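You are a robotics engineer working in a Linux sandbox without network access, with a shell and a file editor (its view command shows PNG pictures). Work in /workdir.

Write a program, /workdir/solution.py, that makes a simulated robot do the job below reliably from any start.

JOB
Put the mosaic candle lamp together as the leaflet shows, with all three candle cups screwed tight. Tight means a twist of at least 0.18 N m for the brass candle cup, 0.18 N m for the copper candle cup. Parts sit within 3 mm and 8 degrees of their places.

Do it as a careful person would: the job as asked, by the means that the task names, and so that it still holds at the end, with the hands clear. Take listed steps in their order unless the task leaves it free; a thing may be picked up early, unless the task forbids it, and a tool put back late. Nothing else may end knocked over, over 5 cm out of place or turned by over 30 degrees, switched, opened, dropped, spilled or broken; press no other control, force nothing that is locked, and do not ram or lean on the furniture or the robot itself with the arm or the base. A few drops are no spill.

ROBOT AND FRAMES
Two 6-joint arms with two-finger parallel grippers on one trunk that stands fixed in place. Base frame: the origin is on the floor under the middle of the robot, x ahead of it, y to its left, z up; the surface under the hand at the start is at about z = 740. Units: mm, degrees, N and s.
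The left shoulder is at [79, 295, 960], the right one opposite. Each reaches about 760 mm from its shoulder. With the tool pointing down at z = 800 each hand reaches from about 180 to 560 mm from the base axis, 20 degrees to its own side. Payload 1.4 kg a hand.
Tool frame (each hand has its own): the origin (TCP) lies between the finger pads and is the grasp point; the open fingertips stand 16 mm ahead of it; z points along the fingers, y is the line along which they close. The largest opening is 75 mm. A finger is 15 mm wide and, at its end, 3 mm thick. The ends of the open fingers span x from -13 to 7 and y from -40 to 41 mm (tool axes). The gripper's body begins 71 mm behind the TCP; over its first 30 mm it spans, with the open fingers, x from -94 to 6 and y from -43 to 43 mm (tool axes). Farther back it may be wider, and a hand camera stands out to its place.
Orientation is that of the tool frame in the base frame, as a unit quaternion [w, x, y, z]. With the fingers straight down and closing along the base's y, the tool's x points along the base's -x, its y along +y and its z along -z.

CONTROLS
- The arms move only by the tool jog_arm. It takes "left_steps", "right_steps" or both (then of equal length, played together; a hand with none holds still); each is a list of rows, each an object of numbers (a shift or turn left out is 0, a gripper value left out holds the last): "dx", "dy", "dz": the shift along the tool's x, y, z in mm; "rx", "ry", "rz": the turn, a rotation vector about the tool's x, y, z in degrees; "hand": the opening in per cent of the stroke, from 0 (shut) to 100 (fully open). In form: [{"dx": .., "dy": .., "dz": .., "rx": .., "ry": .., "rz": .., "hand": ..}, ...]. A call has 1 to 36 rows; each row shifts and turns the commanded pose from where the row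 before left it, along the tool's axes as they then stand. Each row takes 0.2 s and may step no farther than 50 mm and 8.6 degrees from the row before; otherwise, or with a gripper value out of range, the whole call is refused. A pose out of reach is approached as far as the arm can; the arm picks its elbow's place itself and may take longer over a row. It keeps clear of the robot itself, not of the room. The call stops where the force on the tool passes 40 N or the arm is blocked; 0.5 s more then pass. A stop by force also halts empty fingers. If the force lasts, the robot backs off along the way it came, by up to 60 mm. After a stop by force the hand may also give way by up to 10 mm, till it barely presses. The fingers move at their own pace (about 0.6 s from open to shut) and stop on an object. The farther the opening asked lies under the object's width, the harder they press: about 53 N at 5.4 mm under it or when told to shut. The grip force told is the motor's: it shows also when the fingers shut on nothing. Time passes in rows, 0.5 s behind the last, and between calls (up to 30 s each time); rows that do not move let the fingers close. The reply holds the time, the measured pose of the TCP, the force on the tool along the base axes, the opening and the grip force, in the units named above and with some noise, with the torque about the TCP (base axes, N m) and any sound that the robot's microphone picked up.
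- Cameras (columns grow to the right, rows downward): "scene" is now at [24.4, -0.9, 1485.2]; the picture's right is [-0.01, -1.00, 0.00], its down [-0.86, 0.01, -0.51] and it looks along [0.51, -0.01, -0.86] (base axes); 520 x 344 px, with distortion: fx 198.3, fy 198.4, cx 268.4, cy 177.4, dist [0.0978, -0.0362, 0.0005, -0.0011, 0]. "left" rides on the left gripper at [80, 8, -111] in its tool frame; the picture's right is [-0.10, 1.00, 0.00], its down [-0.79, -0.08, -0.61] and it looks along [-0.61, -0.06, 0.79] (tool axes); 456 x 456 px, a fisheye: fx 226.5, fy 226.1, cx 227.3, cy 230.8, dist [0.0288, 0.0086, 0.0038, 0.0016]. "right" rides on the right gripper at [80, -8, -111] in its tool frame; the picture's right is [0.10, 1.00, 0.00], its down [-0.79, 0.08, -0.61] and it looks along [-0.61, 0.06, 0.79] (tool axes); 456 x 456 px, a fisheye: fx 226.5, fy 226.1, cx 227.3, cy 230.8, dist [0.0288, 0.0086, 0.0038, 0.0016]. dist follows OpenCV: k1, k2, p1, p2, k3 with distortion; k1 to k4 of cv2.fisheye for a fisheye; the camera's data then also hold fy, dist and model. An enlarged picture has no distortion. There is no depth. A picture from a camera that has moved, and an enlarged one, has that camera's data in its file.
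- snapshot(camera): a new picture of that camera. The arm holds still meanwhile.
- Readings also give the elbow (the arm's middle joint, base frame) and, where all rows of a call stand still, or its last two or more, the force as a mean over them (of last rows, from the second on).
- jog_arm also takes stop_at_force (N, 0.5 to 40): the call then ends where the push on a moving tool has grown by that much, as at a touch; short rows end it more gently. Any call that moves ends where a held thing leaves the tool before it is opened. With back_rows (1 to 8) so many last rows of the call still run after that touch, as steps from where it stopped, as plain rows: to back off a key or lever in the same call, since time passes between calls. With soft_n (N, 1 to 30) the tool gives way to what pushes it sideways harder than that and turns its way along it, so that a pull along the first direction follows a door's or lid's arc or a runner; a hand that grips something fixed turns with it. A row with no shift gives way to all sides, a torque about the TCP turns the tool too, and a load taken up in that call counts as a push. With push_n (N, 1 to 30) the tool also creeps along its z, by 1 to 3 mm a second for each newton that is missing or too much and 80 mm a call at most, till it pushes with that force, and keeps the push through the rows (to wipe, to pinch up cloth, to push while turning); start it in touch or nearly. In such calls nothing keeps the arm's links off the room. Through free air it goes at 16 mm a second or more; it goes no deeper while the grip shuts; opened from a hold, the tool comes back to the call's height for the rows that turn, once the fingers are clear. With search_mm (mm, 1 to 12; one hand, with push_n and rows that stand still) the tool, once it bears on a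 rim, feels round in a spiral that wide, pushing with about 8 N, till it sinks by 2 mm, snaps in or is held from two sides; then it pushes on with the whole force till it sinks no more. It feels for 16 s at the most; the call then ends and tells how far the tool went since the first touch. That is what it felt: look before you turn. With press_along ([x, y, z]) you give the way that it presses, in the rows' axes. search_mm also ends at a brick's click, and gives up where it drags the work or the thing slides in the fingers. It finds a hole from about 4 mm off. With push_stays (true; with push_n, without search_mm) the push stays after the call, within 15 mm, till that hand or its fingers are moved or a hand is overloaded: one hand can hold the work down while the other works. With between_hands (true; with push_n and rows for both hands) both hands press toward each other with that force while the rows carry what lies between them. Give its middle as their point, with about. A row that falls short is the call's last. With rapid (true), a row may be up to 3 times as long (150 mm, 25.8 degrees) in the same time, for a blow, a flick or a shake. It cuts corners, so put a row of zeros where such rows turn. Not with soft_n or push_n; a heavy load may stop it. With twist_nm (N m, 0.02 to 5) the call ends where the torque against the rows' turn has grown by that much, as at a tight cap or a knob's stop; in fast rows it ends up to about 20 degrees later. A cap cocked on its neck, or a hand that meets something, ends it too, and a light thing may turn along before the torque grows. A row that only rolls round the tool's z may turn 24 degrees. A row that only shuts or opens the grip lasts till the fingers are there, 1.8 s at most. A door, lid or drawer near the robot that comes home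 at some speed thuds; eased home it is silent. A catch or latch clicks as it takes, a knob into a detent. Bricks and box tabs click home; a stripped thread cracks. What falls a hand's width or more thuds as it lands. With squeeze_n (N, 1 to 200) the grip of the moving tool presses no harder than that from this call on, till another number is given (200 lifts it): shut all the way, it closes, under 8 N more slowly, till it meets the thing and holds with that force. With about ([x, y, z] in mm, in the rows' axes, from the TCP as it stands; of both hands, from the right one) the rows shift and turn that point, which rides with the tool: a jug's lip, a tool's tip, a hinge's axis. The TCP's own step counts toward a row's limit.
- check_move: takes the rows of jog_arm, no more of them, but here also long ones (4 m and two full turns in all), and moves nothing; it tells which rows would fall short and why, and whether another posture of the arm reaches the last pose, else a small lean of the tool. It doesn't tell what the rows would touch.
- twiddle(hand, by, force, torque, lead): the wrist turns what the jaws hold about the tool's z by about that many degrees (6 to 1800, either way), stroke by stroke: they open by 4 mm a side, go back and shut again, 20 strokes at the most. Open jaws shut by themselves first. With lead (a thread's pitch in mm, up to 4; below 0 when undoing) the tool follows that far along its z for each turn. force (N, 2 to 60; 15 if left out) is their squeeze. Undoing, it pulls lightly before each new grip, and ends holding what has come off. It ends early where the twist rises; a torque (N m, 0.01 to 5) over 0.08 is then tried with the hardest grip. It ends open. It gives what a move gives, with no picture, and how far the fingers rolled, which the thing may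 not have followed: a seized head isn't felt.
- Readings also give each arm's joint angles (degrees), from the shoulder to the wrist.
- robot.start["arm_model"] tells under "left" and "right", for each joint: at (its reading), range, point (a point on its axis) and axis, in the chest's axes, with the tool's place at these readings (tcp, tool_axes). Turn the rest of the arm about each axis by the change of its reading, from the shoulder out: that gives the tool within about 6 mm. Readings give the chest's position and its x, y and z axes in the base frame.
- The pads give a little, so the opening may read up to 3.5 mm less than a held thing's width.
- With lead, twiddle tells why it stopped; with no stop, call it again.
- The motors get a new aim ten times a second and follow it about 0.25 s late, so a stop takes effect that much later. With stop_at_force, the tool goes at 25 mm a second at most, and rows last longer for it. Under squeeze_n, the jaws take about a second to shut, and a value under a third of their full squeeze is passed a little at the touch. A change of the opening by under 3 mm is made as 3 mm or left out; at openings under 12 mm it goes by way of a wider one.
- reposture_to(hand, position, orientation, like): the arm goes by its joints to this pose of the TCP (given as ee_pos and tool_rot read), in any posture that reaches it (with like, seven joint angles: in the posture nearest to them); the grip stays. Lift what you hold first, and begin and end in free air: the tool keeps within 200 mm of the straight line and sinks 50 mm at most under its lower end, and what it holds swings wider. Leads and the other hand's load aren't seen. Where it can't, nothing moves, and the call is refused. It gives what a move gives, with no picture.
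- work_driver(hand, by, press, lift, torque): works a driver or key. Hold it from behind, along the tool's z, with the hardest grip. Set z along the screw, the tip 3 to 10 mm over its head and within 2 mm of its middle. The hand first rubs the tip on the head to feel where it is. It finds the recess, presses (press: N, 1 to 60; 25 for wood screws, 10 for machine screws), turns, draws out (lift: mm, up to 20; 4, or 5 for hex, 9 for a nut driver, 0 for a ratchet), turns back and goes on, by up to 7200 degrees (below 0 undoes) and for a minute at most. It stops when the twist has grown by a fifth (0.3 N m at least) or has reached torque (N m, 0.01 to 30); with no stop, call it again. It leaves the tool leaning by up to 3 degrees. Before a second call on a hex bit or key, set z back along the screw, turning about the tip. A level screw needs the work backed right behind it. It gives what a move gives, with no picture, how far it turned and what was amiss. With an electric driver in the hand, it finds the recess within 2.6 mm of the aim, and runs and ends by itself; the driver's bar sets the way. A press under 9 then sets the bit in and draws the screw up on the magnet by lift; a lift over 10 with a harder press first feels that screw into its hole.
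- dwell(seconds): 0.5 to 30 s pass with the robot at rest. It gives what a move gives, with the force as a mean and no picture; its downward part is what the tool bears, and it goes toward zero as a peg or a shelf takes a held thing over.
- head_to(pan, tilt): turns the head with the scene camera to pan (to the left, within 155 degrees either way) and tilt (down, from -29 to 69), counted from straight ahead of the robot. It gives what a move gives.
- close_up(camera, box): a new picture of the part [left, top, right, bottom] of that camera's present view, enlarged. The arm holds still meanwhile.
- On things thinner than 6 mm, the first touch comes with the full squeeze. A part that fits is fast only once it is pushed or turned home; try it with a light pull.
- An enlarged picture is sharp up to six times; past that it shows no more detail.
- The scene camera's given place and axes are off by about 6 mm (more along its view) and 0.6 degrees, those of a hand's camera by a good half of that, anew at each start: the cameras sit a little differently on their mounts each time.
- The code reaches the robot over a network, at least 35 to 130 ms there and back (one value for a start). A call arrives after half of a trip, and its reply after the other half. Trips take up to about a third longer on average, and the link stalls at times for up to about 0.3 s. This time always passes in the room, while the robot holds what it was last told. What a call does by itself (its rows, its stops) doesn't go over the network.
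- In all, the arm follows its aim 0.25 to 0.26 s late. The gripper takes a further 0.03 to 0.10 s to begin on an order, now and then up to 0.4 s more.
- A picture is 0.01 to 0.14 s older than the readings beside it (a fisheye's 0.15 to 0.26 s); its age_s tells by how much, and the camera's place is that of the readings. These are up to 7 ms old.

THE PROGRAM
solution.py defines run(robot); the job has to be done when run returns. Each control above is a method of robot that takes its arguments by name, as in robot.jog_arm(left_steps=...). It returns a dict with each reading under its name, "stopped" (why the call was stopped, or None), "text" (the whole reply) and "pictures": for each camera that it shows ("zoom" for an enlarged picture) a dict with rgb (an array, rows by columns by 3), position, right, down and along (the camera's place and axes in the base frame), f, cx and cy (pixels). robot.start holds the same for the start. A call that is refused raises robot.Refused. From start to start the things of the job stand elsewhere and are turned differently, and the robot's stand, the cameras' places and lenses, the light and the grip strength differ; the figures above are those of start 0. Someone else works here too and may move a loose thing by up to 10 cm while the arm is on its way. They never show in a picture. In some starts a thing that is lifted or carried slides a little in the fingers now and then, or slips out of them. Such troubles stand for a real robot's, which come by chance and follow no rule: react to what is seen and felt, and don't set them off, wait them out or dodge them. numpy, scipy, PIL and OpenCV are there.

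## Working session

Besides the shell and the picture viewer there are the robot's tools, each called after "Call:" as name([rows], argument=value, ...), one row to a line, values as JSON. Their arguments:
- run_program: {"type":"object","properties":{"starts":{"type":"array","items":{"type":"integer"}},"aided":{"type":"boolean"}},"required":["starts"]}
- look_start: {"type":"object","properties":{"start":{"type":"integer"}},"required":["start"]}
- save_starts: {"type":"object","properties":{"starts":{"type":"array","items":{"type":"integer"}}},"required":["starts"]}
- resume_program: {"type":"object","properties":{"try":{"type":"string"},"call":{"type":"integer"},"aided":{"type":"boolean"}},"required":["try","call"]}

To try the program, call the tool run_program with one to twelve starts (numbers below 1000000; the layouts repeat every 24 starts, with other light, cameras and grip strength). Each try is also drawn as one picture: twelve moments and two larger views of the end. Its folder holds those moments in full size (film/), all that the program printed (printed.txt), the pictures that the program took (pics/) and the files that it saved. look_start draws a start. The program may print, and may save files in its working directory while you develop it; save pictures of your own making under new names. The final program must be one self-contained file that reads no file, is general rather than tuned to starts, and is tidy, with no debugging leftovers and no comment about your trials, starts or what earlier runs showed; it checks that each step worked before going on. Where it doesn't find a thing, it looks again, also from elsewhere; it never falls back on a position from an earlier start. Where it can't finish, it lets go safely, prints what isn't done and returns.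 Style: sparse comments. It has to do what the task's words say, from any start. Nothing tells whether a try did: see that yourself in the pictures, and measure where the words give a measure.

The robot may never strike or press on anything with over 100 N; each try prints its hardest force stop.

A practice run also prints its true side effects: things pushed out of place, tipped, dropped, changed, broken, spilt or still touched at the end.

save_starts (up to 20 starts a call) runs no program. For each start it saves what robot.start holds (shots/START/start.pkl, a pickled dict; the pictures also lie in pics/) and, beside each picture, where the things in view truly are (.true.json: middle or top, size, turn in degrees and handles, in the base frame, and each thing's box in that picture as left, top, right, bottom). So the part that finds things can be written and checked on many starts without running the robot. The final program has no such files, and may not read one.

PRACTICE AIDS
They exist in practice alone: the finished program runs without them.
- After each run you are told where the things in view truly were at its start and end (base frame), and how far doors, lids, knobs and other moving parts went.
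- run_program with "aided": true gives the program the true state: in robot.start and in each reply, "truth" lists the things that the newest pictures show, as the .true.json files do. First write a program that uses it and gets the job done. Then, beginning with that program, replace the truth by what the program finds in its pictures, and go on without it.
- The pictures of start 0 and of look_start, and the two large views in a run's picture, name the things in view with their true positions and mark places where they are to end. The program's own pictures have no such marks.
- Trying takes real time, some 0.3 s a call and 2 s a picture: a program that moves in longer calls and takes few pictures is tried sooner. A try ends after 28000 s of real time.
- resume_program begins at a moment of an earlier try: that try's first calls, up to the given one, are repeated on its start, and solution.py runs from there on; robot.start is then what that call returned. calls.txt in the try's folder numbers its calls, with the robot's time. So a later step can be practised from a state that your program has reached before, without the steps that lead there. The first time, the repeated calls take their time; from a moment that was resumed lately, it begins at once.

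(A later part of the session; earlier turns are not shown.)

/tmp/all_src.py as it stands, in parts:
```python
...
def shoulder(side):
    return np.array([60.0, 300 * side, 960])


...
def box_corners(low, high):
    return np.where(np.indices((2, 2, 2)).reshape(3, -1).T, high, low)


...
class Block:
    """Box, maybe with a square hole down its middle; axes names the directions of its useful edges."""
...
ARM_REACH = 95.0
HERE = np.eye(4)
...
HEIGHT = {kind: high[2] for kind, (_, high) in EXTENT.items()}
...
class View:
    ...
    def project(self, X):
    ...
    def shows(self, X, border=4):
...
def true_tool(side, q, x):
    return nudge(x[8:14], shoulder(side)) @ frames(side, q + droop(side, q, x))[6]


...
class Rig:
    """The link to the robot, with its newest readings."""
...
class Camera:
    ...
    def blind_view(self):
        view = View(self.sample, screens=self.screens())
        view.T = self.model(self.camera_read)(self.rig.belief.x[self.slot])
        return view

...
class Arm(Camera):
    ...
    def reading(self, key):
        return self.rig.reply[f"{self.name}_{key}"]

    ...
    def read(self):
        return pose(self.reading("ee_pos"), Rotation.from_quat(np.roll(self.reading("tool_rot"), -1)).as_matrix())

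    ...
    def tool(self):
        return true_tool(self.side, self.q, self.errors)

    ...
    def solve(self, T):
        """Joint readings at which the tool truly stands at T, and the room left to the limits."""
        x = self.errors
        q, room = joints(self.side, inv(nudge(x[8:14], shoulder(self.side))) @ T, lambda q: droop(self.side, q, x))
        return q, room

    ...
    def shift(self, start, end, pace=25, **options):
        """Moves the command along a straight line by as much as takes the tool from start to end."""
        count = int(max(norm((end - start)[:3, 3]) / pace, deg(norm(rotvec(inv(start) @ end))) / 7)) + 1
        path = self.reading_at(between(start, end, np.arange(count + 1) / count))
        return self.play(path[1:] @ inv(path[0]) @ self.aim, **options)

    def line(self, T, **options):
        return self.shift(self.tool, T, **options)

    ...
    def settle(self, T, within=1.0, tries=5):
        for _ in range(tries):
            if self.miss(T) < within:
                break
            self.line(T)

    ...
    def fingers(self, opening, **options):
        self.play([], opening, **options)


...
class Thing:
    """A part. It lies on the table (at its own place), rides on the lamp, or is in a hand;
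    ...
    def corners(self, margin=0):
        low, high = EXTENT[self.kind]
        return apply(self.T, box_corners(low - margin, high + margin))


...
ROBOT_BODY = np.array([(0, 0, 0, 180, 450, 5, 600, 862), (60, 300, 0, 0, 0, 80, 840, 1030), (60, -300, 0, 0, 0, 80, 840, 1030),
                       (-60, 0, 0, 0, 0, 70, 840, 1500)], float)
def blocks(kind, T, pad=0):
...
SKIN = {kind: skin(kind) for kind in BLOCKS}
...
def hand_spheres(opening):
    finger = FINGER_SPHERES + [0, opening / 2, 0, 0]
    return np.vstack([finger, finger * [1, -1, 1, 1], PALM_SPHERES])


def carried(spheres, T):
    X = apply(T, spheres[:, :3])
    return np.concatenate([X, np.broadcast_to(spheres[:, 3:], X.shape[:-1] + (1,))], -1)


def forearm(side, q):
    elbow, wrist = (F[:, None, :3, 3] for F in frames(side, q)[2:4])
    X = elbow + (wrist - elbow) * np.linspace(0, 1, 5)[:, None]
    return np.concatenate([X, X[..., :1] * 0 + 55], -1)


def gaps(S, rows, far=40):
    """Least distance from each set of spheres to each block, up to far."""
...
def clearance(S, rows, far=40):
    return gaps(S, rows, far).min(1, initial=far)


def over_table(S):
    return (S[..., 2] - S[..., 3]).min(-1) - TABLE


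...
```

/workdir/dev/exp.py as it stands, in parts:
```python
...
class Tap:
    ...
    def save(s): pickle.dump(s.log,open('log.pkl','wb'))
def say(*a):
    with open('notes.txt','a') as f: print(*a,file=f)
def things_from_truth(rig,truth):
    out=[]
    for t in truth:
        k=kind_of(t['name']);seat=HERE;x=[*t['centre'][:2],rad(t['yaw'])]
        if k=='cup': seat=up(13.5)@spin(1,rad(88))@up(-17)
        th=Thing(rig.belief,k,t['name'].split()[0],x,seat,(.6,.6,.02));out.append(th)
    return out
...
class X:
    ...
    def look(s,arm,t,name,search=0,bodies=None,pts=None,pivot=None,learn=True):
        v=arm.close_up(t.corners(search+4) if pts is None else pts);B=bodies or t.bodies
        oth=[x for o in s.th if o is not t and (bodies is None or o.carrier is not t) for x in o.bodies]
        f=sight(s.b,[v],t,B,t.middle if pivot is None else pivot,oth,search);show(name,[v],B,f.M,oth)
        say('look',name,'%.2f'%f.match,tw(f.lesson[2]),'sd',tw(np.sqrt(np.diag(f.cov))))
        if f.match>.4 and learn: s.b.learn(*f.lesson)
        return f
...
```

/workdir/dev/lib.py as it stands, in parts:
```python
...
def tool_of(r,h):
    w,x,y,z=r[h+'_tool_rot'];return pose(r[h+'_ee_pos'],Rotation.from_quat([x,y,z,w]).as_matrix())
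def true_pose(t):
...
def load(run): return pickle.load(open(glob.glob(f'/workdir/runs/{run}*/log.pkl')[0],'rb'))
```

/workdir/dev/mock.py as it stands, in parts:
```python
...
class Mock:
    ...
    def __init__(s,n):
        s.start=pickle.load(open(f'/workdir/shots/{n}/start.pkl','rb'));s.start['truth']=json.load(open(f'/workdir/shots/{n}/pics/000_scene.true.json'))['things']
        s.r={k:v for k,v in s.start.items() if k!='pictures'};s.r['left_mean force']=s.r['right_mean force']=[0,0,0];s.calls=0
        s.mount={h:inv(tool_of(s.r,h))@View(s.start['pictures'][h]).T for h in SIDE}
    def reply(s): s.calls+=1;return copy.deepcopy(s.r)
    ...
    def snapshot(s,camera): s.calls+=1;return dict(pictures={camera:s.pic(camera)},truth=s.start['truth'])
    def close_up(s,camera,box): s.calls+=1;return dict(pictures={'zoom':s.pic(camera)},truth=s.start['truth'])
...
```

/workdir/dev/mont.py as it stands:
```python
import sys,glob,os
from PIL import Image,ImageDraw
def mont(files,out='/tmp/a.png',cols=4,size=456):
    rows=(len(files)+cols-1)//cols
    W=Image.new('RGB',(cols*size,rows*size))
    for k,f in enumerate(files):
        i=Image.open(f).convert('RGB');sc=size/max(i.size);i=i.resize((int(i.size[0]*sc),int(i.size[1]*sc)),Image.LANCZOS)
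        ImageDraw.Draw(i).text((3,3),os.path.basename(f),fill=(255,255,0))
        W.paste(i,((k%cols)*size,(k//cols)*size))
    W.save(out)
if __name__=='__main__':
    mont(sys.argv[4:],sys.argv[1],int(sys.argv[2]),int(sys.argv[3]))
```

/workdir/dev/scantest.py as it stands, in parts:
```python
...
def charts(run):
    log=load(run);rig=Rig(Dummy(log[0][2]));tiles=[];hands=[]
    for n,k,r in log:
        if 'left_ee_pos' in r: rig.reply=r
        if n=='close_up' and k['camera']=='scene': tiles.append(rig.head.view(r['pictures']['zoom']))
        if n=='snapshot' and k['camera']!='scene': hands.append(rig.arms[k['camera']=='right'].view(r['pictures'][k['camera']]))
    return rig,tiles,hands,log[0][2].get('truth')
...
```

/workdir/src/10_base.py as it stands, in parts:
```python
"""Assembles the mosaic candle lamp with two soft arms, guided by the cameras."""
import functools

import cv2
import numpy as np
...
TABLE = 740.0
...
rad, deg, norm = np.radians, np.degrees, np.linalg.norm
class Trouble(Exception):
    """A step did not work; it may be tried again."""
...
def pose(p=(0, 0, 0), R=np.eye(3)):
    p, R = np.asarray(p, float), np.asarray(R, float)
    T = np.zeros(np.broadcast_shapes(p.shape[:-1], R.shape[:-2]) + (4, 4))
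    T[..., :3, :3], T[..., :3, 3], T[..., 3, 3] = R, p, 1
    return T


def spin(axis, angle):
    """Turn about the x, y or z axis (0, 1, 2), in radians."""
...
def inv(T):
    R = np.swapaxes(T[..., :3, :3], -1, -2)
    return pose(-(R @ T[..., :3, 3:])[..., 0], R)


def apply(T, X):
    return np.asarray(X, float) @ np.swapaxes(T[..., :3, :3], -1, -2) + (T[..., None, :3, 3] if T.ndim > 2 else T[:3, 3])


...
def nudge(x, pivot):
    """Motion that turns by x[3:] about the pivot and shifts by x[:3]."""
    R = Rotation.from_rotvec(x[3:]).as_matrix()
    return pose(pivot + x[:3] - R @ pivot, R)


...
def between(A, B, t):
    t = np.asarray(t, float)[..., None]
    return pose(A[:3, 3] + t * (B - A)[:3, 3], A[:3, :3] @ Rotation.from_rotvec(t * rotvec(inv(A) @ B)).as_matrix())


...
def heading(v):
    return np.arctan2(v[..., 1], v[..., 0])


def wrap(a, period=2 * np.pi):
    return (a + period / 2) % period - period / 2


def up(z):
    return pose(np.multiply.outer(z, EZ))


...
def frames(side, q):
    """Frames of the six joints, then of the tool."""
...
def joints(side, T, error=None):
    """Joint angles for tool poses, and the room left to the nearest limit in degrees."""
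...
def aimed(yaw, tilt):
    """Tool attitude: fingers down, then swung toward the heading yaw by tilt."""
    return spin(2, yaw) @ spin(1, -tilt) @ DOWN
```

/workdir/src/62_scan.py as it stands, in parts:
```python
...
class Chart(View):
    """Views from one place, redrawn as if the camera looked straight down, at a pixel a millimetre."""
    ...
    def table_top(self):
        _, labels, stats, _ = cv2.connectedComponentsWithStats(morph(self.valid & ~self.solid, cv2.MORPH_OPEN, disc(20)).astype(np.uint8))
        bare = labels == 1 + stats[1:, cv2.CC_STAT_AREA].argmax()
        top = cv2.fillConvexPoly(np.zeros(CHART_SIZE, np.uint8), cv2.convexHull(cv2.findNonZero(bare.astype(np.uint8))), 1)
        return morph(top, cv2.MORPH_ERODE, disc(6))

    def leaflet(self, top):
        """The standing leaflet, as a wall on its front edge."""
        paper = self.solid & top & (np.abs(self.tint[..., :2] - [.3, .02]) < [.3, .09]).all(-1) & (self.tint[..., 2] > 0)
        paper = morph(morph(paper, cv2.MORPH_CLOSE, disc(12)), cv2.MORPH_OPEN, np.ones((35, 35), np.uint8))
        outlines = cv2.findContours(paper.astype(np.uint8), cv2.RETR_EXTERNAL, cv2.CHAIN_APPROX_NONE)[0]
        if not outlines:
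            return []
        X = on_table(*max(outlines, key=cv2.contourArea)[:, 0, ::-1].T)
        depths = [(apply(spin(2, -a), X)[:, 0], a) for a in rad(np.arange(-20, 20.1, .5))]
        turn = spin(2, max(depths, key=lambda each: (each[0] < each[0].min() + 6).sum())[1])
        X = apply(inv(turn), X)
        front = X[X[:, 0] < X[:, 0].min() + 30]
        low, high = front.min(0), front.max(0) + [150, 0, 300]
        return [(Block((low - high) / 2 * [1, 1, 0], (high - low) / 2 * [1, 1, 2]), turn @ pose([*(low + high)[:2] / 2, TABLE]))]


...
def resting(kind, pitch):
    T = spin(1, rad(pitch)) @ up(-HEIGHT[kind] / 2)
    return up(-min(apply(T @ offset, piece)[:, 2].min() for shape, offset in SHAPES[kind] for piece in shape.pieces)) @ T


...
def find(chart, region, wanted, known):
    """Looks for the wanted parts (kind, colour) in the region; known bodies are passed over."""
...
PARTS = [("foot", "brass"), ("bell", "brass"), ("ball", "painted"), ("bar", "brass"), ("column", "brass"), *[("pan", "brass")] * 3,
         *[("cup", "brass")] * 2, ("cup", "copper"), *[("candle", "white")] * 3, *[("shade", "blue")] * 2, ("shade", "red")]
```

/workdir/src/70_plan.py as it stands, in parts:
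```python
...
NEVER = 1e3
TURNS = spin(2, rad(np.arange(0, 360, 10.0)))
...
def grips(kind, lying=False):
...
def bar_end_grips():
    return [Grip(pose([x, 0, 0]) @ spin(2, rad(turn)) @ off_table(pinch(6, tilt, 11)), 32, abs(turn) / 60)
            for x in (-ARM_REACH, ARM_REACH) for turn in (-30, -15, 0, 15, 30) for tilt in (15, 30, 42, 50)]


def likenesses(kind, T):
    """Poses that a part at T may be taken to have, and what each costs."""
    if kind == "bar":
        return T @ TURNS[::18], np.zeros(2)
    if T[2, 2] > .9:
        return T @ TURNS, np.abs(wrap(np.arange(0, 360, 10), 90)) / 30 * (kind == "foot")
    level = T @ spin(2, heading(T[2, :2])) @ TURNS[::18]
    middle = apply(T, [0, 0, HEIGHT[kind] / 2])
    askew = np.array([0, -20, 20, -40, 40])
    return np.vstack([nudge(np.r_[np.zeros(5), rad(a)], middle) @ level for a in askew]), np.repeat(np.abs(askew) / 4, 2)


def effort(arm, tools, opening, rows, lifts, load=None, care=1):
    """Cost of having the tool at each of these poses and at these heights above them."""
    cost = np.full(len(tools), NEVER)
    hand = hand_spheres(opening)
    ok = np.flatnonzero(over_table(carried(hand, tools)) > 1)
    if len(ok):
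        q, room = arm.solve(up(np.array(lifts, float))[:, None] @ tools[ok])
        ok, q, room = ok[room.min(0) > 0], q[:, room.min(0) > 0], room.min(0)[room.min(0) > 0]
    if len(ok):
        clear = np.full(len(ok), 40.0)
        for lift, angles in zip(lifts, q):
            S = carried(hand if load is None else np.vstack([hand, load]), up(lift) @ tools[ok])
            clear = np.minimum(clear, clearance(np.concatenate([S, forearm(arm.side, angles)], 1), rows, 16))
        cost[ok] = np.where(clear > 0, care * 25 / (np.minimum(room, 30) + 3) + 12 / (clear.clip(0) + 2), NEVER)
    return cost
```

View /tmp/a.png

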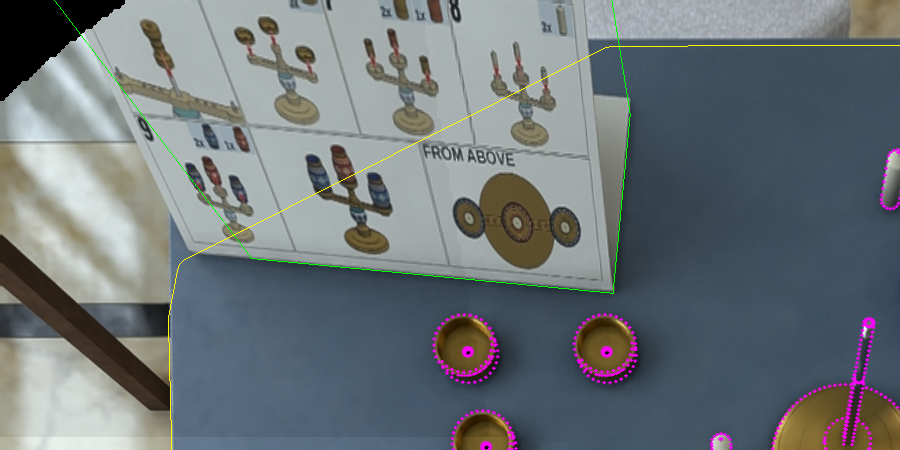

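```bash
cd /workdir; python3 - <<'E'
s=open('src/62_scan.py').read()
s=s.replace('''        low, high = front.min(0), front.max(0) + [150, 0, 300]
''','''        outward = 90 * np.sign(front[:, 1].mean())
        low, high = front.min(0) + [0, min(outward, 0), 0], front.max(0) + [150, max(outward, 0), 300]
''')
open('src/62_scan.py','w').write(s)
s=open('src/70_plan.py').read()
a=s.index("def likenesses(")
s=s[:a]+'''def likenesses(kind, T):
    """Poses that a part at T may be taken to have, and what each costs."""
    if kind == "bar":
        return T @ TURNS[::18], np.zeros(2)
    if abs(T[2, 2]) > .9:
        return T @ TURNS, np.abs(wrap(np.arange(0, 360, 10), 90)) / 30 * (kind == "foot")
    level = T @ spin(2, heading(T[2, :2])) @ TURNS[::18]
    middle = apply(T, [0, 0, HEIGHT[kind] / 2])
    askew = np.array([0, -20, 20, -40, 40])
    return np.vstack([nudge(np.r_[np.zeros(5), rad(a)], middle) @ level for a in askew]), np.repeat(np.abs(askew) / 4, 2)


def effort(arm, tools, opening, rows, lifts, care=1):
    """Cost of having the tool at each of these poses and at these heights above them."""
    cost, hand = np.full(len(tools), NEVER), hand_spheres(opening)
    poses = up(np.array(lifts, float))[:, None] @ tools
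    ok = np.flatnonzero(joints(arm.side, poses)[1].min(0) > -12)
    ok = ok[over_table(carried(hand, tools[ok])) > 1] if len(ok) else ok
    if len(ok):
        q, room = arm.solve(poses[:, ok])
        room = room.min(0)
        ok, q, room = ok[room > 0], q[:, room > 0], room[room > 0]
    if len(ok):
        S = np.concatenate([carried(hand, poses[:, ok].reshape(-1, 4, 4)), forearm(arm.side, q.reshape(-1, 6))], 1)
        clear = clearance(S, rows, 16).reshape(len(lifts), -1).min(0)
        cost[ok] = np.where(clear > 0, care * 25 / (np.minimum(room, 30) + 3) + 12 / (clear.clip(0) + 2), NEVER)
    return cost


def hover(kind):
    return 118 if kind == "foot" else 100


class Move:
    """One carrying of a part: hold is the tool's pose on the part, place the tool's pose at the end,
    goal the part's."""

    def __init__(self, cost, arm, grip, hold, place, goal, final=False):
        self.cost, self.arm, self.grip, self.hold, self.place, self.goal, self.final = cost, arm, grip, hold, place, goal, final


class Planner:
    """Knows what is where, and finds ways through it."""

    def __init__(self, rig):
        self.rig, self.things, self.walls, self.foot = rig, [], [], None

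    def loose(self):
        return [thing for thing in self.things if thing.carrier is None and thing is not self.foot]

    def rows(self, skip=(), close=()):
        rows = [ROBOT_BODY] + [[(*T[:2, 3], heading(T[:3, 0]), *shape.high[:2], 12, TABLE, TABLE + shape.high[2])] for shape, T in self.walls]
        rows += [blocks(thing.kind, thing.T, 1 if thing in close else 5) for thing in self.things
                 if thing not in skip and not isinstance(thing.carrier, Arm)]
        return np.vstack(rows)

    def lamp(self):
        return [thing for thing in self.things if thing is self.foot or isinstance(thing.carrier, Thing)]

    def holds(self, thing, T, ways, wanted, entry=None):
        """Per arm and grip, the cost of holding the part at T and the best tool pose for it."""
        rows = np.vstack([self.rows([thing], self.lamp() if entry else ()), blocks(thing.kind, T, 1)])
        lifts = np.linspace(0, entry or hover(thing.kind), 5 if entry else 4)
        poses, extra = likenesses(thing.kind, T)
        costs, tools = np.full((2, len(ways)), NEVER), np.zeros((2, len(ways), 4, 4))
        for a, g in np.argwhere(np.broadcast_to(wanted, costs.shape)):
            cost = effort(self.rig.arms[a], poses @ ways[g].T, ways[g].opening, rows, lifts, 2 if entry else 1) + extra
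            costs[a, g], tools[a, g] = cost.min(), poses[cost.argmin()] @ ways[g].T
        return costs, tools

    def spots(self, thing, keep_out, seat):
        """Free places for a part, well within reach and spread out."""
        turns = TURNS[:18:3] if thing.kind == "bar" or seat[2, 2] < .9 else TURNS[:1]
        grid = np.stack(np.meshgrid(np.arange(240, 570, 20), np.arange(-460, 470, 20), TABLE), -1).reshape(-1, 3)
        poses = (pose(grid)[:, None] @ turns @ seat).reshape(-1, 4, 4)
        rows = np.vstack([self.rows([thing]), lamp_room(self.foot.T), *keep_out])
        room = clearance(carried(SKIN[thing.kind], poses), rows, 60)
        away = norm(np.abs(poses[:, :2, 3]) - [340, 230], axis=1)
        out = []
        for k in np.argsort(away / 5 - room):
            if room[k] > 14 and all(norm(poses[k, :2, 3] - T[:2, 3]) > 65 for T in out):
                out.append(poses[k])
        return out[:26]

    def carry(self, thing, target=None, entry=None, keep_out=()):
        """The next move that brings a part to the target on the lamp, maybe by way of the table.
        Without a target the part is only got out of the way."""
        upright, inverted = thing.T[2, 2] > .9, thing.T[2, 2] < -.9
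        ways = grips(thing.kind) + ([] if upright else grips(thing.kind, lying=True))
        toll, last = np.array([(grip.cost + 4, grip.fitting) for grip in ways]).T
        here, picks = self.holds(thing, thing.T, ways, True)
        moves = []

        def offer(costs, places, goal, final=False):
            a, g = np.unravel_index(costs.argmin(), costs.shape)
            moves.append(Move(costs[a, g], self.rig.arms[a], ways[g], inv(thing.T) @ picks[a, g], places[a, g], goal, final))

        if target is not None:
            fits, places = self.holds(thing, target, ways, last < NEVER, entry)
            last = last + fits
            offer(here + toll + last, places, target, True)
        if (target is None or moves[0].cost > last.min() + 13) and here.min() < NEVER:
            spots = self.spots(thing, keep_out, resting(thing.kind, 90) if inverted else HERE)
            wanted = ((here < NEVER) | (last < NEVER)).any(0)
            there, places = map(np.array, zip(*[self.holds(thing, T, ways, wanted) for T in spots]))
            finish = (there + toll + (0 if inverted else last)).min((1, 2))
            finish = np.minimum(finish, ((there[:, None] + there + toll).min((2, 3)) + finish).min(1))
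            for k, T in enumerate(spots):
                offer(here + there[k] + toll + finish[k], places[k], T)
        best = min(moves, key=lambda move: move.cost, default=None)
        return best if best and best.cost < NEVER else None

    def drag(self, thing, ways, goals, costs, room=None):
        """The best way to slide a part to one of the goals, the things in its way, and the space it needs."""
        loose = [other for other in self.loose() if other is not thing]
        fixed, own = self.rows([thing, *loose]), [blocks(other.kind, other.T, 5) for other in loose]
        rows, owner = np.vstack(own), np.repeat(np.arange(len(own)), [len(each) for each in own])
        lifts = np.linspace(0, hover(thing.kind), 4)
        poses, extra = likenesses(thing.kind, thing.T) if thing.kind == "foot" else (thing.T[None], 0)
        starts = []
        for arm in self.rig.arms:
            for grip in ways:
                cost = effort(arm, poses @ grip.T, grip.opening, np.vstack([fixed, blocks(thing.kind, thing.T, 1)]), lifts) + extra + grip.cost
                starts += [(cost[k], arm, grip, inv(thing.T) @ poses[k] @ grip.T) for k in np.argsort(cost)[:3] if cost[k] < NEVER]
        starts = sorted(starts, key=lambda start: start[0])[:14]
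        paths = [between(thing.T, goal, np.linspace(0, 1, 12)) for goal in goals]
        spaces = [np.vstack([blocks(thing.kind, T)[0] for T in path] + ([room(path[-1])] if room else [])) for path in paths]
        skins = [carried(SKIN[other.kind], other.T[None]) for other in loose]
        blockers = [{k for k, S in enumerate(skins) if clearance(S, space, 30)[0] < 18} for space in spaces]
        best = (NEVER, None, [], None)
        for k in np.argsort([cost + 4 * len(found) for cost, found in zip(costs, blockers)]):
            if costs[k] + 4 * len(blockers[k]) + starts[0][0] + 2 > best[0] if starts else True:
                break
            if clearance(carried(SKIN[thing.kind], paths[k]), fixed).min() < min(5, clearance(carried(SKIN[thing.kind], paths[k][:1]), fixed)[0]):
                continue
            for cost, arm, grip, hold in starts:
                tools = paths[k] @ hold
                cost += costs[k] + effort(arm, tools[-1:], grip.opening, fixed, lifts)[0]
                if cost < best[0] and effort(arm, tools[1:-1:2], grip.width, fixed, [0]).max() < NEVER:
                    S = carried(hand_spheres(grip.opening), np.vstack([tools, up(lifts) @ tools[0], up(lifts) @ tools[-1]]))
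                    found = blockers[k] | set(owner[gaps(S, rows, 10).min(0) < 5])
                    if cost + 4 * len(found) < best[0]:
                        hand = [(*T[:2, 3] - 60 * T[:2, 2], 0, 0, 0, 70, T[2, 3] - 30, 1000) for T in tools]
                        best = (cost + 4 * len(found), Move(cost, arm, grip, hold, tools[-1], goals[k]), [loose[i] for i in found], np.vstack([spaces[k], hand]))
        return best[1:]

    def foot_goals(self):
        """Places for the foot from which both arms can work on the lamp from above."""
        T = self.foot.T
        turns = heading(T[:3, 0]) + rad(np.arange(-45, 46, 15))
        goals = [pose([x, y, TABLE]) @ spin(2, turn) for x in (270, 290, 310, 330) for y in range(-60, 61, 30) for turn in turns]
        return goals, [awkwardness(goal) for goal in goals]

    def bar_goals(self, bar):
        """Places for the bar where a hand can get at its middle."""
        goals, costs, ways = [], [], grips("bar")
        for dx in range(-240, 1, 60):
            for dy in range(-180, 181, 60):
                for turn in range(-60, 61, 20):
                    T = pose([dx, dy, 0]) @ bar.T @ spin(2, rad(turn))
                    tools = np.array([P @ grip.T for grip in ways for P in likenesses("bar", T)[0]])
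                    room = np.max([joints(arm.side, np.array([tools, up(100) @ tools]))[1].min(0) for arm in self.rig.arms], 0)
                    cost = np.where(room > 8, 25 / room.clip(8, 30) + np.repeat([5 * (grip.fitting >= NEVER) + grip.cost for grip in ways], 2), NEVER).min()
                    if cost < NEVER and clearance(carried(SKIN["bar"], T[None]), lamp_room(self.foot.T))[0] > 15:
                        goals.append(T)
                        costs.append(cost + np.hypot(dx, dy) / 100 + abs(turn) / 40)
        return goals, costs

    def route(self, arm, goal, opening):
        """Joint angles through which the arm gets to the goal, well over everything on the table."""
        rows = np.vstack([self.rows(), [(500, 0, 0, 900, 900, 0, TABLE, TABLE + (80 if self.things else 175))]])
        spheres = hand_spheres(opening)
        if arm.load:
            spheres = np.vstack([spheres, carried(SKIN[arm.load.kind], arm.load.seat)])

        def clear(a, b):
            q = np.linspace(a, b, int(deg(np.abs(b - a).max()) / 2.5) + 2)
            tools = true_tool(arm.side, q, arm.errors)
            if joints(arm.side, frames(arm.side, q[1:-1])[6])[1].min(initial=0) < -2:
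                return -NEVER
            return clearance(np.concatenate([carried(spheres, tools), forearm(arm.side, q)], 1), rows, 16).min()

        shifts = sorted([rad([0, -back, back * fold, 0, 0, 0]) for back in (5, 10, 17, 25, 35, 50) for fold in (0, .6, 1.2)] + [np.zeros(6)], key=norm)
        ends = []
        for q in (arm.q, goal):
            least = min(clear(q, q) - 1.5, 12)
            ends.append([(norm(d), q + d, least if norm(d) == 0 else 12) for d in shifts if clear(q, q + d) >= least])
        for (_, a, least_a), (_, b, least_b) in sorted(itertools.product(*ends), key=lambda pair: pair[0][0] + pair[1][0]):
            if clear(a, b) >= max(min(least_a, least_b), 6):
                return [a, b, goal]
        raise Trouble(f"no free way for the {arm.name} arm")


def across(T):
    """The foot's pose, counted so that its x is the one of its four directions that runs most nearly left."""
    return T @ spin(2, np.pi / 2 + wrap(heading(T[:3, 0]), np.pi / 2) - heading(T[:3, 0]))


def lamp_room(T):
    """The space that the finished lamp takes."""
    return np.array([(*T[:2, 3], heading(across(T)[:3, 0]), a, 0, r, TABLE, 1000) for a, r in ((0, 76), (ARM_REACH, 36))])


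def awkwardness(T):
    return ((T[0, 3] - 288) / 25) ** 2 + (T[1, 3] / 40) ** 2 + (deg(wrap(heading(T[:3, 0]), np.pi / 2)) / 22) ** 2
'''
open('src/70_plan.py','w').write(s)
s=open('src/10_base.py').read()
s=s.replace('import functools\n','import functools\nimport itertools\n',1)
open('src/10_base.py','w').write(s)
E
cat > dev/layouts.py <<'E'
from scantest import *
for run in sys.argv[1:]:
    rig,tiles,hands,tr=charts(run);c=Chart(tiles[:6]);top=c.table_top();wall=c.leaflet(top);F=find(c,top,PARTS,wall)
    A=[];B=[]
    for t in tr:
        f=min(F,key=lambda f:norm(f[1][:2,3]-t['centre'][:2]));A.append(np.r_[f[1][:2,3],1]);B.append(t['centre'][:2])
    W=np.linalg.lstsq(np.array(A),np.array(B),rcond=None)[0];fix=lambda T:pose([*np.r_[T[:2,3],1]@W,TABLE],T[:3,:3])
    out=[]
    for part,base,seat,sc in F:
        base=fix(base)
        for t in tr:
            if norm(base[:2,3]-t['centre'][:2])<12 and part[0] in('foot','cup'): base=pose(base[:3,3])@spin(2,rad(t['yaw']+180))
        out.append((part,base,seat))
    pickle.dump((out,[(s.low,s.high,fix(T)) for s,T in wall]),open('/workdir/dev/layout%d.pkl'%(int(run.split('start')[1])%24),'wb'))
E
cat > dev/plantest.py <<'E'
from lib import *
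import time
class Dummy:
    def __init__(s,start): s.start=start
def tl(T): return '%d/%d'%(deg(heading(-T[:3,0])),-deg(np.arcsin(T[2,0])))
def sim(n,verbose):
    rig=Rig(Dummy(pickle.load(open(f'/workdir/shots/{n}/start.pkl','rb'))));P=Planner(rig);parts,walls=pickle.load(open(f'/workdir/dev/layout{n}.pkl','rb'))
    P.walls=[(Block(a,b),T) for a,b,T in walls]
    P.things=[Thing(rig.belief,*part,[*base[:2,3],heading(base[:3,0])],seat) for part,base,seat in parts];P.foot=foot=[t for t in P.things if t.kind=='foot'][0]
    log=[];count=[0]
    def setq(arm,q):
        T=frames(arm.side,q)[6];rig.reply=dict(rig.reply);rig.reply[arm.name+'_ee_pos']=T[:3,3];rig.reply[arm.name+'_tool_rot']=np.roll(Rotation.from_matrix(T[:3,:3]).as_quat(),1)
    def go(arm,T,op):
        q=arm.solve(T)[0]
        try: P.route(arm,q,op)
        except Trouble as e: log.append('NOROUTE')
        setq(arm,q)
    park=lambda a:pose([230,480*a.side,1050])@aimed(rad(45*a.side),rad(20))
    for a in rig.arms: setq(a,a.solve(park(a))[0])
    def put(t,T,seat=HERE): t.seat=seat;rig.belief.x[t.slot]=[*T[:2,3],heading(T[:3,0])]
    def do(t,m,entry=None,drag=False):
        count[0]+=1;a=m.arm;o=[x for x in rig.arms if x is not a][0];go(o,park(o),60);G=t.T@m.hold;go(a,up(hover(t.kind))@G,m.grip.opening)
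        log.append(f"{t.kind}{'!' if m.final else '~' if drag else ''}:{a.name[0]} {tl(G)}>{tl(m.place)}"+('' if m.final else '@%d,%d'%tuple(m.goal[:2,3]))+' %.0f'%m.cost)
        if not drag:
            t.carrier,t.seat,a.load=a,inv(m.hold),t;go(a,up(entry if m.final else hover(t.kind))@m.place,m.grip.width)
        else: setq(a,a.solve(up(hover(t.kind))@m.place)[0])
        a.load=None;t.carrier=None
        if m.final: t.carrier,t.seat=foot,inv(foot.T)@m.goal
        else: put(t,m.goal)
    def drag(t,ways,goals,room=None):
        for _ in range(8):
            m,bl,space=P.drag(t,ways,*goals(),room)
            if m is None: log.append('NODRAG '+t.kind);return
            if not bl: return do(t,m,drag=True)
            while bl:
                c=[(P.carry(b,keep_out=[space]),b) for b in bl[:1]]
                if c[0][0] is None and bl[0].kind=='bar': drag(bl[0],bar_end_grips(),lambda:P.bar_goals(bl[0]))
                elif c[0][0] is None: log.append('STUCK '+bl[0].kind)
                else: do(c[0][1],c[0][0])
                bl=bl[1:]
        log.append('LOOP')
    t0=time.time()
    drag(foot,grips('foot'),P.foot_goals,lamp_room)
    F=across(foot.T)
    steps=[('bell',None,0,32,173),('ball',None,0,58,173),('bar',None,0,102,173),('column',None,0,114,173),('pan',None,1,114,127),('pan',None,-1,114,127),('pan',None,0,159,173),
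      ('cup','brass',1,117,127),('cup','brass',-1,117,127),('cup','copper',0,162,173),('candle',None,1,133,151),('candle',None,-1,133,151),('candle',None,0,178,196),('shade','blue',1,117,181),('shade','blue',-1,117,181),('shade','red',0,162,226)]
    for kind,col,side,z,top in steps:
        t=max([t for t in P.loose() if t.kind==kind and col in(None,t.colour)],key=lambda t:side*t.T[1,3]);T=F@pose([95*side,0,z]);entry=top-z+22
        for k in range(5):
            m=P.carry(t,T,entry)
            if m is None and kind=='bar': drag(t,bar_end_grips(),lambda:P.bar_goals(t));continue
            if m is None: log.append('STUCK %s@%d,%d'%(kind,*t.T[:2,3]));t.carrier,t.seat=foot,inv(foot.T)@T;break
            do(t,m,entry)
            if m.final: break
        else: log.append('LOOP '+kind);t.carrier,t.seat=foot,inv(foot.T)@T
    print(n,'moves',count[0],'%.0fs'%(time.time()-t0),' | '.join(log) if verbose else [l for l in log if l[:2].isupper() or float(l.split()[-1])>26 or '~' in l],flush=True)
for n in sys.argv[2:]: sim(int(n),int(sys.argv[1]))
E
cd dev; (python3 layouts.py 015_start{0,1,2,3,4} & python3 layouts.py 015_start{5,6,7,8,9}; wait); python3 plantest.py 1 3
```

```text
3 moves 16 8s foot~:l -66/42>-96/42@290,0 4 | bell!:r -79/-21>-55/-21 10 | ball!:l -130/-19>53/-19 11 | bar!:l -10/0>-96/0 13 | column!:r 20/15>74/15 10 | pan!:l 0/30>-75/30 13 | pan!:l -30/15>-45/15 10 | pan!:l -30/15>-55/15 10 | STUCK cup@634,62 | STUCK cup@457,-146 | cup:r -79/44>-100/-43@380,-280 31 | cup!:r 29/0>164/0 14 | candle!:l -30/15>-65/15 11 | candle!:r -59/15>24/15 10 | candle!:r 0/30>44/30 12 | shade!:r 20/56>3/56 12 | shade!:r 0/15>53/15 10 | shade!:r 69/30>74/30 10
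```

```bash
cd /workdir/dev; cat >> /tmp/dbg.py <<'E'
E
python3 - <<'E'
import re
src=open('plantest.py').read().replace("if m is None: log.append('STUCK %s","if m is None: dbg(P,t,T,entry);log.append('STUCK %s").replace("for n in sys.argv[2:]","""def dbg(P,t,T,entry):
    g=grips('cup')[-1];print(P.holds(t,T,[g],True,entry)[0],T[:3,3],entry)
    tools=likenesses('cup',T)[0]@g.T;a=P.rig.arms[0]
    print(a.solve(up(entry)@tools)[1].round())
    rows=np.vstack([P.rows([t],P.lamp()),blocks('cup',T,1)]);G=gaps(carried(hand_spheres(g.opening),tools),rows);print(G.min(1),rows[G.argmin(1)[0]])
for n in sys.argv[2:]""")
import sys;sys.argv=['','0','3'];exec(src)
E
```

```text
[[5.93]
 [7.92]] [299.93  94.48 857.  ] 32
[  1. -10. -21. -32. -44. -55. -57. -45. -34. -23. -12.  -1.  10.  20.  26.  25.  25.  24.  24.  24.  23.  23.  23.  23.  23.  23.  23.  23.  24.  24.  24.  25.  25.
  26.  22.  11.]
[0.88 0.88 0.88 0.88 0.88 0.88 0.88 0.88 0.88 0.88 0.88 0.88 0.88 0.88 0.88 0.88 0.88 0.88 0.88 0.88 0.88 0.88 0.88 0.88 0.88 0.88 0.88 0.88 0.88 0.88 0.88 0.88 0.88
 0.88 0.88 0.88] [299.93  94.48   1.47   0.     0.    31.   853.   867.  ]
[[7.43]
 [5.89]] [280.07 -94.48 857.  ] 32
[-23. -34. -45. -56. -57. -46. -35. -24. -13.  -3.   8.  12.  11.   9.   7.   5.   3.   1.  -1.  -4.  -6.  -8.  -8.  -6.  -4.  -2.   1.   3.   5.   7.   9.  11.  12.
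   9.  -2. -12.]
[0.88 0.88 0.88 0.88 0.88 0.88 0.88 0.88 0.88 0.88 0.88 0.88 0.88 0.88 0.88 0.88 0.88 0.88 0.88 0.88 0.88 0.88 0.88 0.88 0.88 0.88 0.88 0.88 0.88 0.88 0.88 0.88 0.88
 0.88 0.88 0.88] [280.07 -94.48   1.47   0.     0.    31.   853.   867.  ]
3 moves 16 8s ['foot~:l -66/42>-96/42@290,0 4', 'STUCK cup@634,62', 'STUCK cup@457,-146', 'cup:r -79/44>-100/-43@380,-280 31']
```

```bash
cd /workdir; python3 - <<'E'
s=open('src/70_plan.py').read()
a=s.index("    def spots(self");b=s.index("    def drag(self")
s=s[:a]+'''    def spots(self, thing, keep_out):
        """Free places for a part, well within reach and spread out."""
        turns = TURNS[:18:3] if thing.kind == "bar" else TURNS[:1]
        grid = np.stack(np.meshgrid(np.arange(240, 570, 20), np.arange(-460, 470, 20), TABLE), -1).reshape(-1, 3)
        poses = (pose(grid)[:, None] @ turns).reshape(-1, 4, 4)
        rows = np.vstack([self.rows([thing]), lamp_room(self.foot.T), *keep_out])
        room = clearance(carried(SKIN[thing.kind], poses), rows, 60)
        away = norm(np.abs(poses[:, :2, 3]) - [340, 230], axis=1)
        out = []
        for k in np.argsort(away / 5 - room):
            if room[k] > 14 and all(norm(poses[k, :2, 3] - T[:2, 3]) > 65 for T in out):
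                out.append(poses[k])
        return out[:26]

    def carry(self, thing, target=None, entry=None, keep_out=()):
        """The next move that brings a part to the target on the lamp, maybe by way of the table.
        Without a target the part is only got out of the way."""
        upright = thing.T[2, 2] > .9
        ways = grips(thing.kind) + ([] if upright else grips(thing.kind, lying=True))
        toll, last = np.array([(grip.cost + 4, grip.fitting) for grip in ways]).T
        here, picks = self.holds(thing, thing.T, ways, True)
        moves = []

        def offer(costs, places, goal, final=False):
            a, g = np.unravel_index(costs.argmin(), costs.shape)
            moves.append(Move(costs[a, g], self.rig.arms[a], ways[g], inv(thing.T) @ picks[a, g], places[a, g], goal, final))

        if target is not None:
            fits, places = self.holds(thing, target, ways, last < NEVER, entry)
            last = last + fits
            offer(here + toll + last, places, target, True)
        spots = [] if here.min() >= NEVER or moves and moves[0].cost < last.min() + 13 else self.spots(thing, keep_out)
        if not upright and 90 in np.round(PITCHES[thing.kind], -1):
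            spots += [T @ spin(2, heading(shoulder(np.sign(T[1, 3])) - T[:3, 3]) + turn) @ resting(thing.kind, min(PITCHES[thing.kind], key=lambda p: abs(p - 90)))
                      for T in spots[:6] for turn in rad([-50, 0, 50])]
        if spots:
            wanted = ((here < NEVER) | (last < NEVER)).any(0) | (not upright)
            there, places = map(np.array, zip(*[self.holds(thing, T, ways, wanted) for T in spots]))
            finish = (there + toll + last).min((1, 2)) + [NEVER * (T[2, 2] < .9) for T in spots]
            legs = (there[:, None] + there + toll).min((2, 3))
            for _ in range(2):
                finish = np.minimum(finish, (legs + finish).min(1))
            for k, T in enumerate(spots):
                offer(here + there[k] + toll + finish[k], places[k], T)
        best = min(moves, key=lambda move: move.cost, default=None)
        return best if best and best.cost < NEVER else None

'''+s[b:]
open('src/70_plan.py','w').write(s)
s=open('dev/plantest.py').read()
s=s.replace("else: put(t,m.goal)","""elif m.goal[2,2]>.9: put(t,m.goal)
        else: put(t,m.goal@inv(resting('cup',88)),resting('cup',88))""")
open('dev/plantest.py','w').write(s)
E
cd dev; (python3 plantest.py 0 0 1 2 3 4 & python3 plantest.py 0 5 6 7 8 9; wait)
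```

```text
0 moves 22 33s ['foot~:r 67/50>67/50@270,30 7', 'bar~:l 61/50>101/50@516,498 10', 'STUCK cup@658,-75', 'cup:r 23/44>-53/44@309,-266 54', 'NOROUTE', 'cup:r 75/0>-13/0@303,-163 33']
5 moves 27 51s ['foot~:r 49/56>95/56@290,30 5', 'bar~:l 50/50>50/50@513,292 7', 'cup:r 76/0>-62/0@415,-112 43', 'cup:l -61/24>-34/24@349,333 32', 'cup:r 37/44>-130/-43@380,-440 30', 'cup:r 45/52>117/52@347,224 33', 'NOROUTE']
1 moves 27 50s ['foot~:r 39/56>83/56@290,0 5', 'cup:r -42/52>110/52@405,164 30', 'cup:r 29/24>-69/24@416,-174 32', 'cup:r 35/48>-90/-39@400,-180 31']
6 moves 22 39s ['foot~:l -89/56>-89/56@290,0 4', 'cup:r 124/-39>59/48@300,280 30', 'cup:r -22/-1>70/-1@385,-163 30', 'NOROUTE', 'cup:r 2/24>-23/24@346,-204 33', 'NOROUTE', 'STUCK candle@746,-141']
2 moves 23 28s ['foot~:l -90/50>-105/50@290,60 7', 'bar~:l -14/50>-74/50@479,-1 11', 'STUCK cup@747,-113', 'cup:r -107/0>44/0@351,-292 34']
7 moves 25 36s ['foot~:l -7/50>-37/50@330,-30 10', 'bar~:l 64/50>24/50@573,169 8', 'cup:r 74/44>-80/-43@420,-160 30']
3 moves 22 35s ['foot~:l -66/42>-96/42@290,0 4', 'cup:l -19/51>-41/51@391,292 38', 'cup:r 14/52>109/52@385,163 30', 'cup:r -79/44>-100/-43@380,-280 31']
8 moves 29 57s ['foot~:r 54/72>84/72@270,0 7', 'bar~:l 55/50>75/50@520,373 9', 'cup:l 8/-1>-60/-1@408,225 30', 'cup:r -32/18>64/18@307,-224 30', 'NOROUTE', 'cup:r -58/52>107/52@405,143 31']
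4 moves 24 54s ['foot~:l -83/50>-98/50@290,0 4', 'NODRAG bar', 'NODRAG bar', 'NODRAG bar', 'NODRAG bar', 'NODRAG bar', 'LOOP bar', 'STUCK pan@225,135', 'cup:l 9/44>-84/44@396,321 41', 'cup:r -69/-1>70/-1@385,-163 30', 'NOROUTE', 'cup:r 31/52>111/52@426,164 36']
9 moves 25 38s ['foot~:l -92/50>-92/50@290,0 4']
```

```bash
cd /workdir; cat > solution.py <<'E'
import sys; sys.path.insert(0,'/workdir/dev')
from exp import *
def run(robot):
    tap=Tap(robot);rig=Rig(tap);b=rig.belief;L,R=rig.arms
    th=things_from_truth(rig,tap.truth);x=X(rig,th)
    def vis(arm,name,n=3,s=6):
        v=arm.blind_view();c=[t for t in th if t.kind not in('cup','bar','foot') and v.shows(t.corners()).all() and abs(v.project(t.middle)-228).max()<170]
        for i,t in enumerate(sorted(c,key=lambda t:norm(t.middle-v.eye))[:n]): x.look(arm,t,f'{name}{i}',s if i==0 else 5)
    try:
        L.line(up(20)@L.tool);x.go(L,pose([420,300,920])@aimed(0,rad(5)));vis(L,'a',3,25)
        x.go(L,pose([450,300,900])@aimed(rad(-90),rad(-25)));vis(L,'c',2,10)
        x.go(L,pose([520,330,880])@aimed(0,rad(45)));vis(L,'d',2,10)
        L.fingers(30)
        for tilt,yaw,p in ((60,18,(600,475)),(68,18,(600,475)),(76,18,(600,475)),(-58,-80,(330,480))):
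            A=pose([*p,740])@aimed(rad(yaw),rad(tilt));z0=-over_table(carried(hand_spheres(30),A))
            x.go(L,up(z0+90)@A);T=up(z0+14)@A;L.line(T,rest=3);L.settle(T,1.5);out=[];zs=L.tool[2,3]
            for k in range(1,18):
                L.shift(T,up(-2)@T,rest=2);S=L.tool;out.append((round(over_table(carried(hand_spheres(30),S)),1),round(S[2,3]-zs+2*k,1),L.reading('wrist_force')[2]))
                if out[-1][1]>8: break
            if tilt==68: rig.head.close_up(apply(L.tool,box_corners([-100,-50,-200],[100,50,20])));R.snapshot()
            say('touch',tilt,'z0 %.1f'%z0,' '.join('%g/%g/%g'%o for o in out));L.line(up(z0+90)@A)
    finally: tap.save()
E
python3 dev/mock.py 1; python3 - <<'E'
import sys; sys.path.insert(0,'/workdir/dev')
from lib import *
for t in (45,50,53,56,60,62,65,68,72,76):
    print(t,[max(d for d in range(500,800) if joints(1,pose([60+d,300,z])@aimed(0,rad(t)))[1]>0) for z in (758,780,820,880)])
E
```

```text
1 94
45 [673, 672, 669, 658]
50 [689, 690, 687, 678]
53 [699, 699, 698, 689]
56 [707, 708, 707, 700]
60 [718, 719, 720, 714]
62 [723, 725, 725, 720]
65 [729, 732, 733, 729]
68 [735, 738, 740, 738]
72 [741, 745, 748, 747]
76 [746, 750, 755, 756]
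```

Call:
run_program(starts=[1], aided=true)

```text
start 1: the program ran to its end; ended at 113 s after 91 calls; force stops 2, the hardest at 44 N; side effects: none; picture: runs/016_start1/film.png
truly, at the start (base frame, mm): lamp foot middle [688.0, -194.0, 826.0], turned -141.0 degrees; brass bell middle [382.0, 365.0, 753.0], turned 95.0 degrees; painted ball middle [362.0, 16.0, 762.0], turned 30.0 degrees; arm bar middle [547.0, -4.0, 752.0], turned -161.0 degrees; brass column middle [503.0, -190.0, 762.0], turned 169.0 degrees; drip pan middle [571.0, 206.0, 746.0], turned -105.0 degrees; short candle middle [477.0, -248.0, 761.0], turned -159.0 degrees; blue mosaic shade middle [660.0, -363.0, 780.0], turned 51.0 degrees; drip pan middle [420.0, 148.0, 746.0], turned -40.0 degrees; short candle middle [656.0, 87.0, 761.0], turned -127.0 degrees; blue mosaic shade middle [333.0, -77.0, 780.0], turned -178.0 degrees; drip pan middle [536.0, 304.0, 746.0], turned 9.0 degrees; short candle middle [489.0, -509.0, 761.0], turned 160.0 degrees; red mosaic shade middle [549.0, -479.0, 780.0], turned -175.0 degrees; brass candle cup middle [531.0, -314.0, 754.0], turned 137.0 degrees; brass candle cup middle [489.0, -408.0, 754.0], turned 119.0 degrees
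truly, at the end (base frame, mm): lamp foot middle [688.0, -194.0, 826.0], turned -141.0 degrees; brass bell middle [389.0, 367.0, 753.0], turned 93.0 degrees; painted ball middle [362.0, 16.0, 762.0], turned 30.0 degrees; arm bar middle [547.0, -4.0, 752.0], turned -161.0 degrees; brass column middle [503.0, -190.0, 762.0], turned 169.0 degrees; drip pan middle [571.0, 206.0, 746.0], turned -105.0 degrees; short candle middle [477.0, -248.0, 761.0], turned -159.0 degrees; blue mosaic shade middle [660.0, -363.0, 780.0], turned 51.0 degrees; drip pan middle [420.0, 148.0, 746.0], turned -40.0 degrees; short candle middle [656.0, 87.0, 761.0], turned -127.0 degrees; blue mosaic shade middle [333.0, -77.0, 780.0], turned -178.0 degrees; drip pan middle [536.0, 304.0, 746.0], turned 9.0 degrees; short candle middle [489.0, -509.0, 761.0], turned 160.0 degrees; red mosaic shade middle [549.0, -479.0, 780.0], turned -175.0 degrees; brass candle cup middle [531.0, -314.0, 754.0], turned 137.0 degrees; brass candle cup middle [489.0, -408.0, 754.0], turned 119.0 degrees
```

```bash
cd /workdir; grep -v look runs/016_start1/notes.txt; ls runs/016_start1/pics runs/016_start1/film; python3 dev/mont.py /tmp/a.png 3 600 runs/016_start1/film/*0[5-9]*.png runs/016_start1/film/*1[0-1]*.png 2>&1 | tail -1
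```

```text
touch 60 z0 34.9 10.7/-0.7/1.3 8.6/-0.8/2.2 6.4/-1/1.6 4.2/-1.2/1.4 2.6/-0.8/1.2 0.7/-0.7/0.7 -2/-1.4/1.5 -3.7/-1.3/1.6 -5.8/-1.1/0.8 -7.8/-1.1/1.3 -8.2/0.4/7 -8.8/1.4/10.9 -9.2/2.4/16.2 -9.7/3.7/20 -10.3/4.6/27.6 -10.7/6/30.3 -11.6/5.6/36.3
   STOP 56 jog_arm stopped in row 3 (left hand): the force on the tool passed its limit at 40 N (the readings are from after the stop); the commanded pose is now the measured one
touch 68 z0 55.5 12/1.6/-0.5 10.2/1.4/1.3 8.4/0.9/2 6.5/0.2/0.9 4.9/1.1/0.9 2.5/0.2/2.4 0.2/-0.3/2.1 -1.8/-0.7/1.3 -2.7/0.4/1.4 -4.9/0.2/1.4 -6.6/0.5/2.3 -7.9/1.6/6.3 -8/3.1/12.1 -8.6/4.5/19.2 -9.2/5.5/25.1 -9.9/5.5/32.4 -8/9.4/12.8
   STOP 78 jog_arm stopped in row 2 (left hand): the force on the tool passed its limit at 44 N (the readings are from after the stop); the commanded pose is now the measured one
touch 76 z0 75.3 11.4/0.1/2 10.3/1.2/1.7 8/0.9/1.6 7.3/2/0.8 4.8/1.7/1.5 2.1/0.8/1.6 0.5/1.4/1.1 -2/0.9/1.3 -4.2/0.4/2.1 -6.3/0.3/1.7 -6.8/1.8/6.1 -7.3/3.3/10.7 -7.9/4.7/19.5 -8.7/5.9/25.8 -9.2/7.2/32.5 -7.2/10.8/13
touch -58 z0 46.7 13.5/1.6/16.4 13.3/3.6/21.1 13/6.4/27.3 12.7/8.9/30.1
runs/016_start1/film:
00_0s.png
01_13s.png
02_24s.png
03_30s.png
04_41s.png
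05_52s.png
06_64s.png
07_76s.png
08_87s.png
09_93s.png
10_106s.png
11_113s.png

runs/016_start1/pics:
000_left.json
000_left.png
000_right.json
000_right.png
000_scene.json
000_scene.png
003_zoom.json
003_zoom.png
004_zoom.json
004_zoom.png
005_zoom.json
005_zoom.png
008_zoom.json
008_zoom.png
009_zoom.json
009_zoom.png
011_zoom.json
011_zoom.png
012_zoom.json
012_zoom.png
068_zoom.json
068_zoom.png
069_right.json
069_right.png
```

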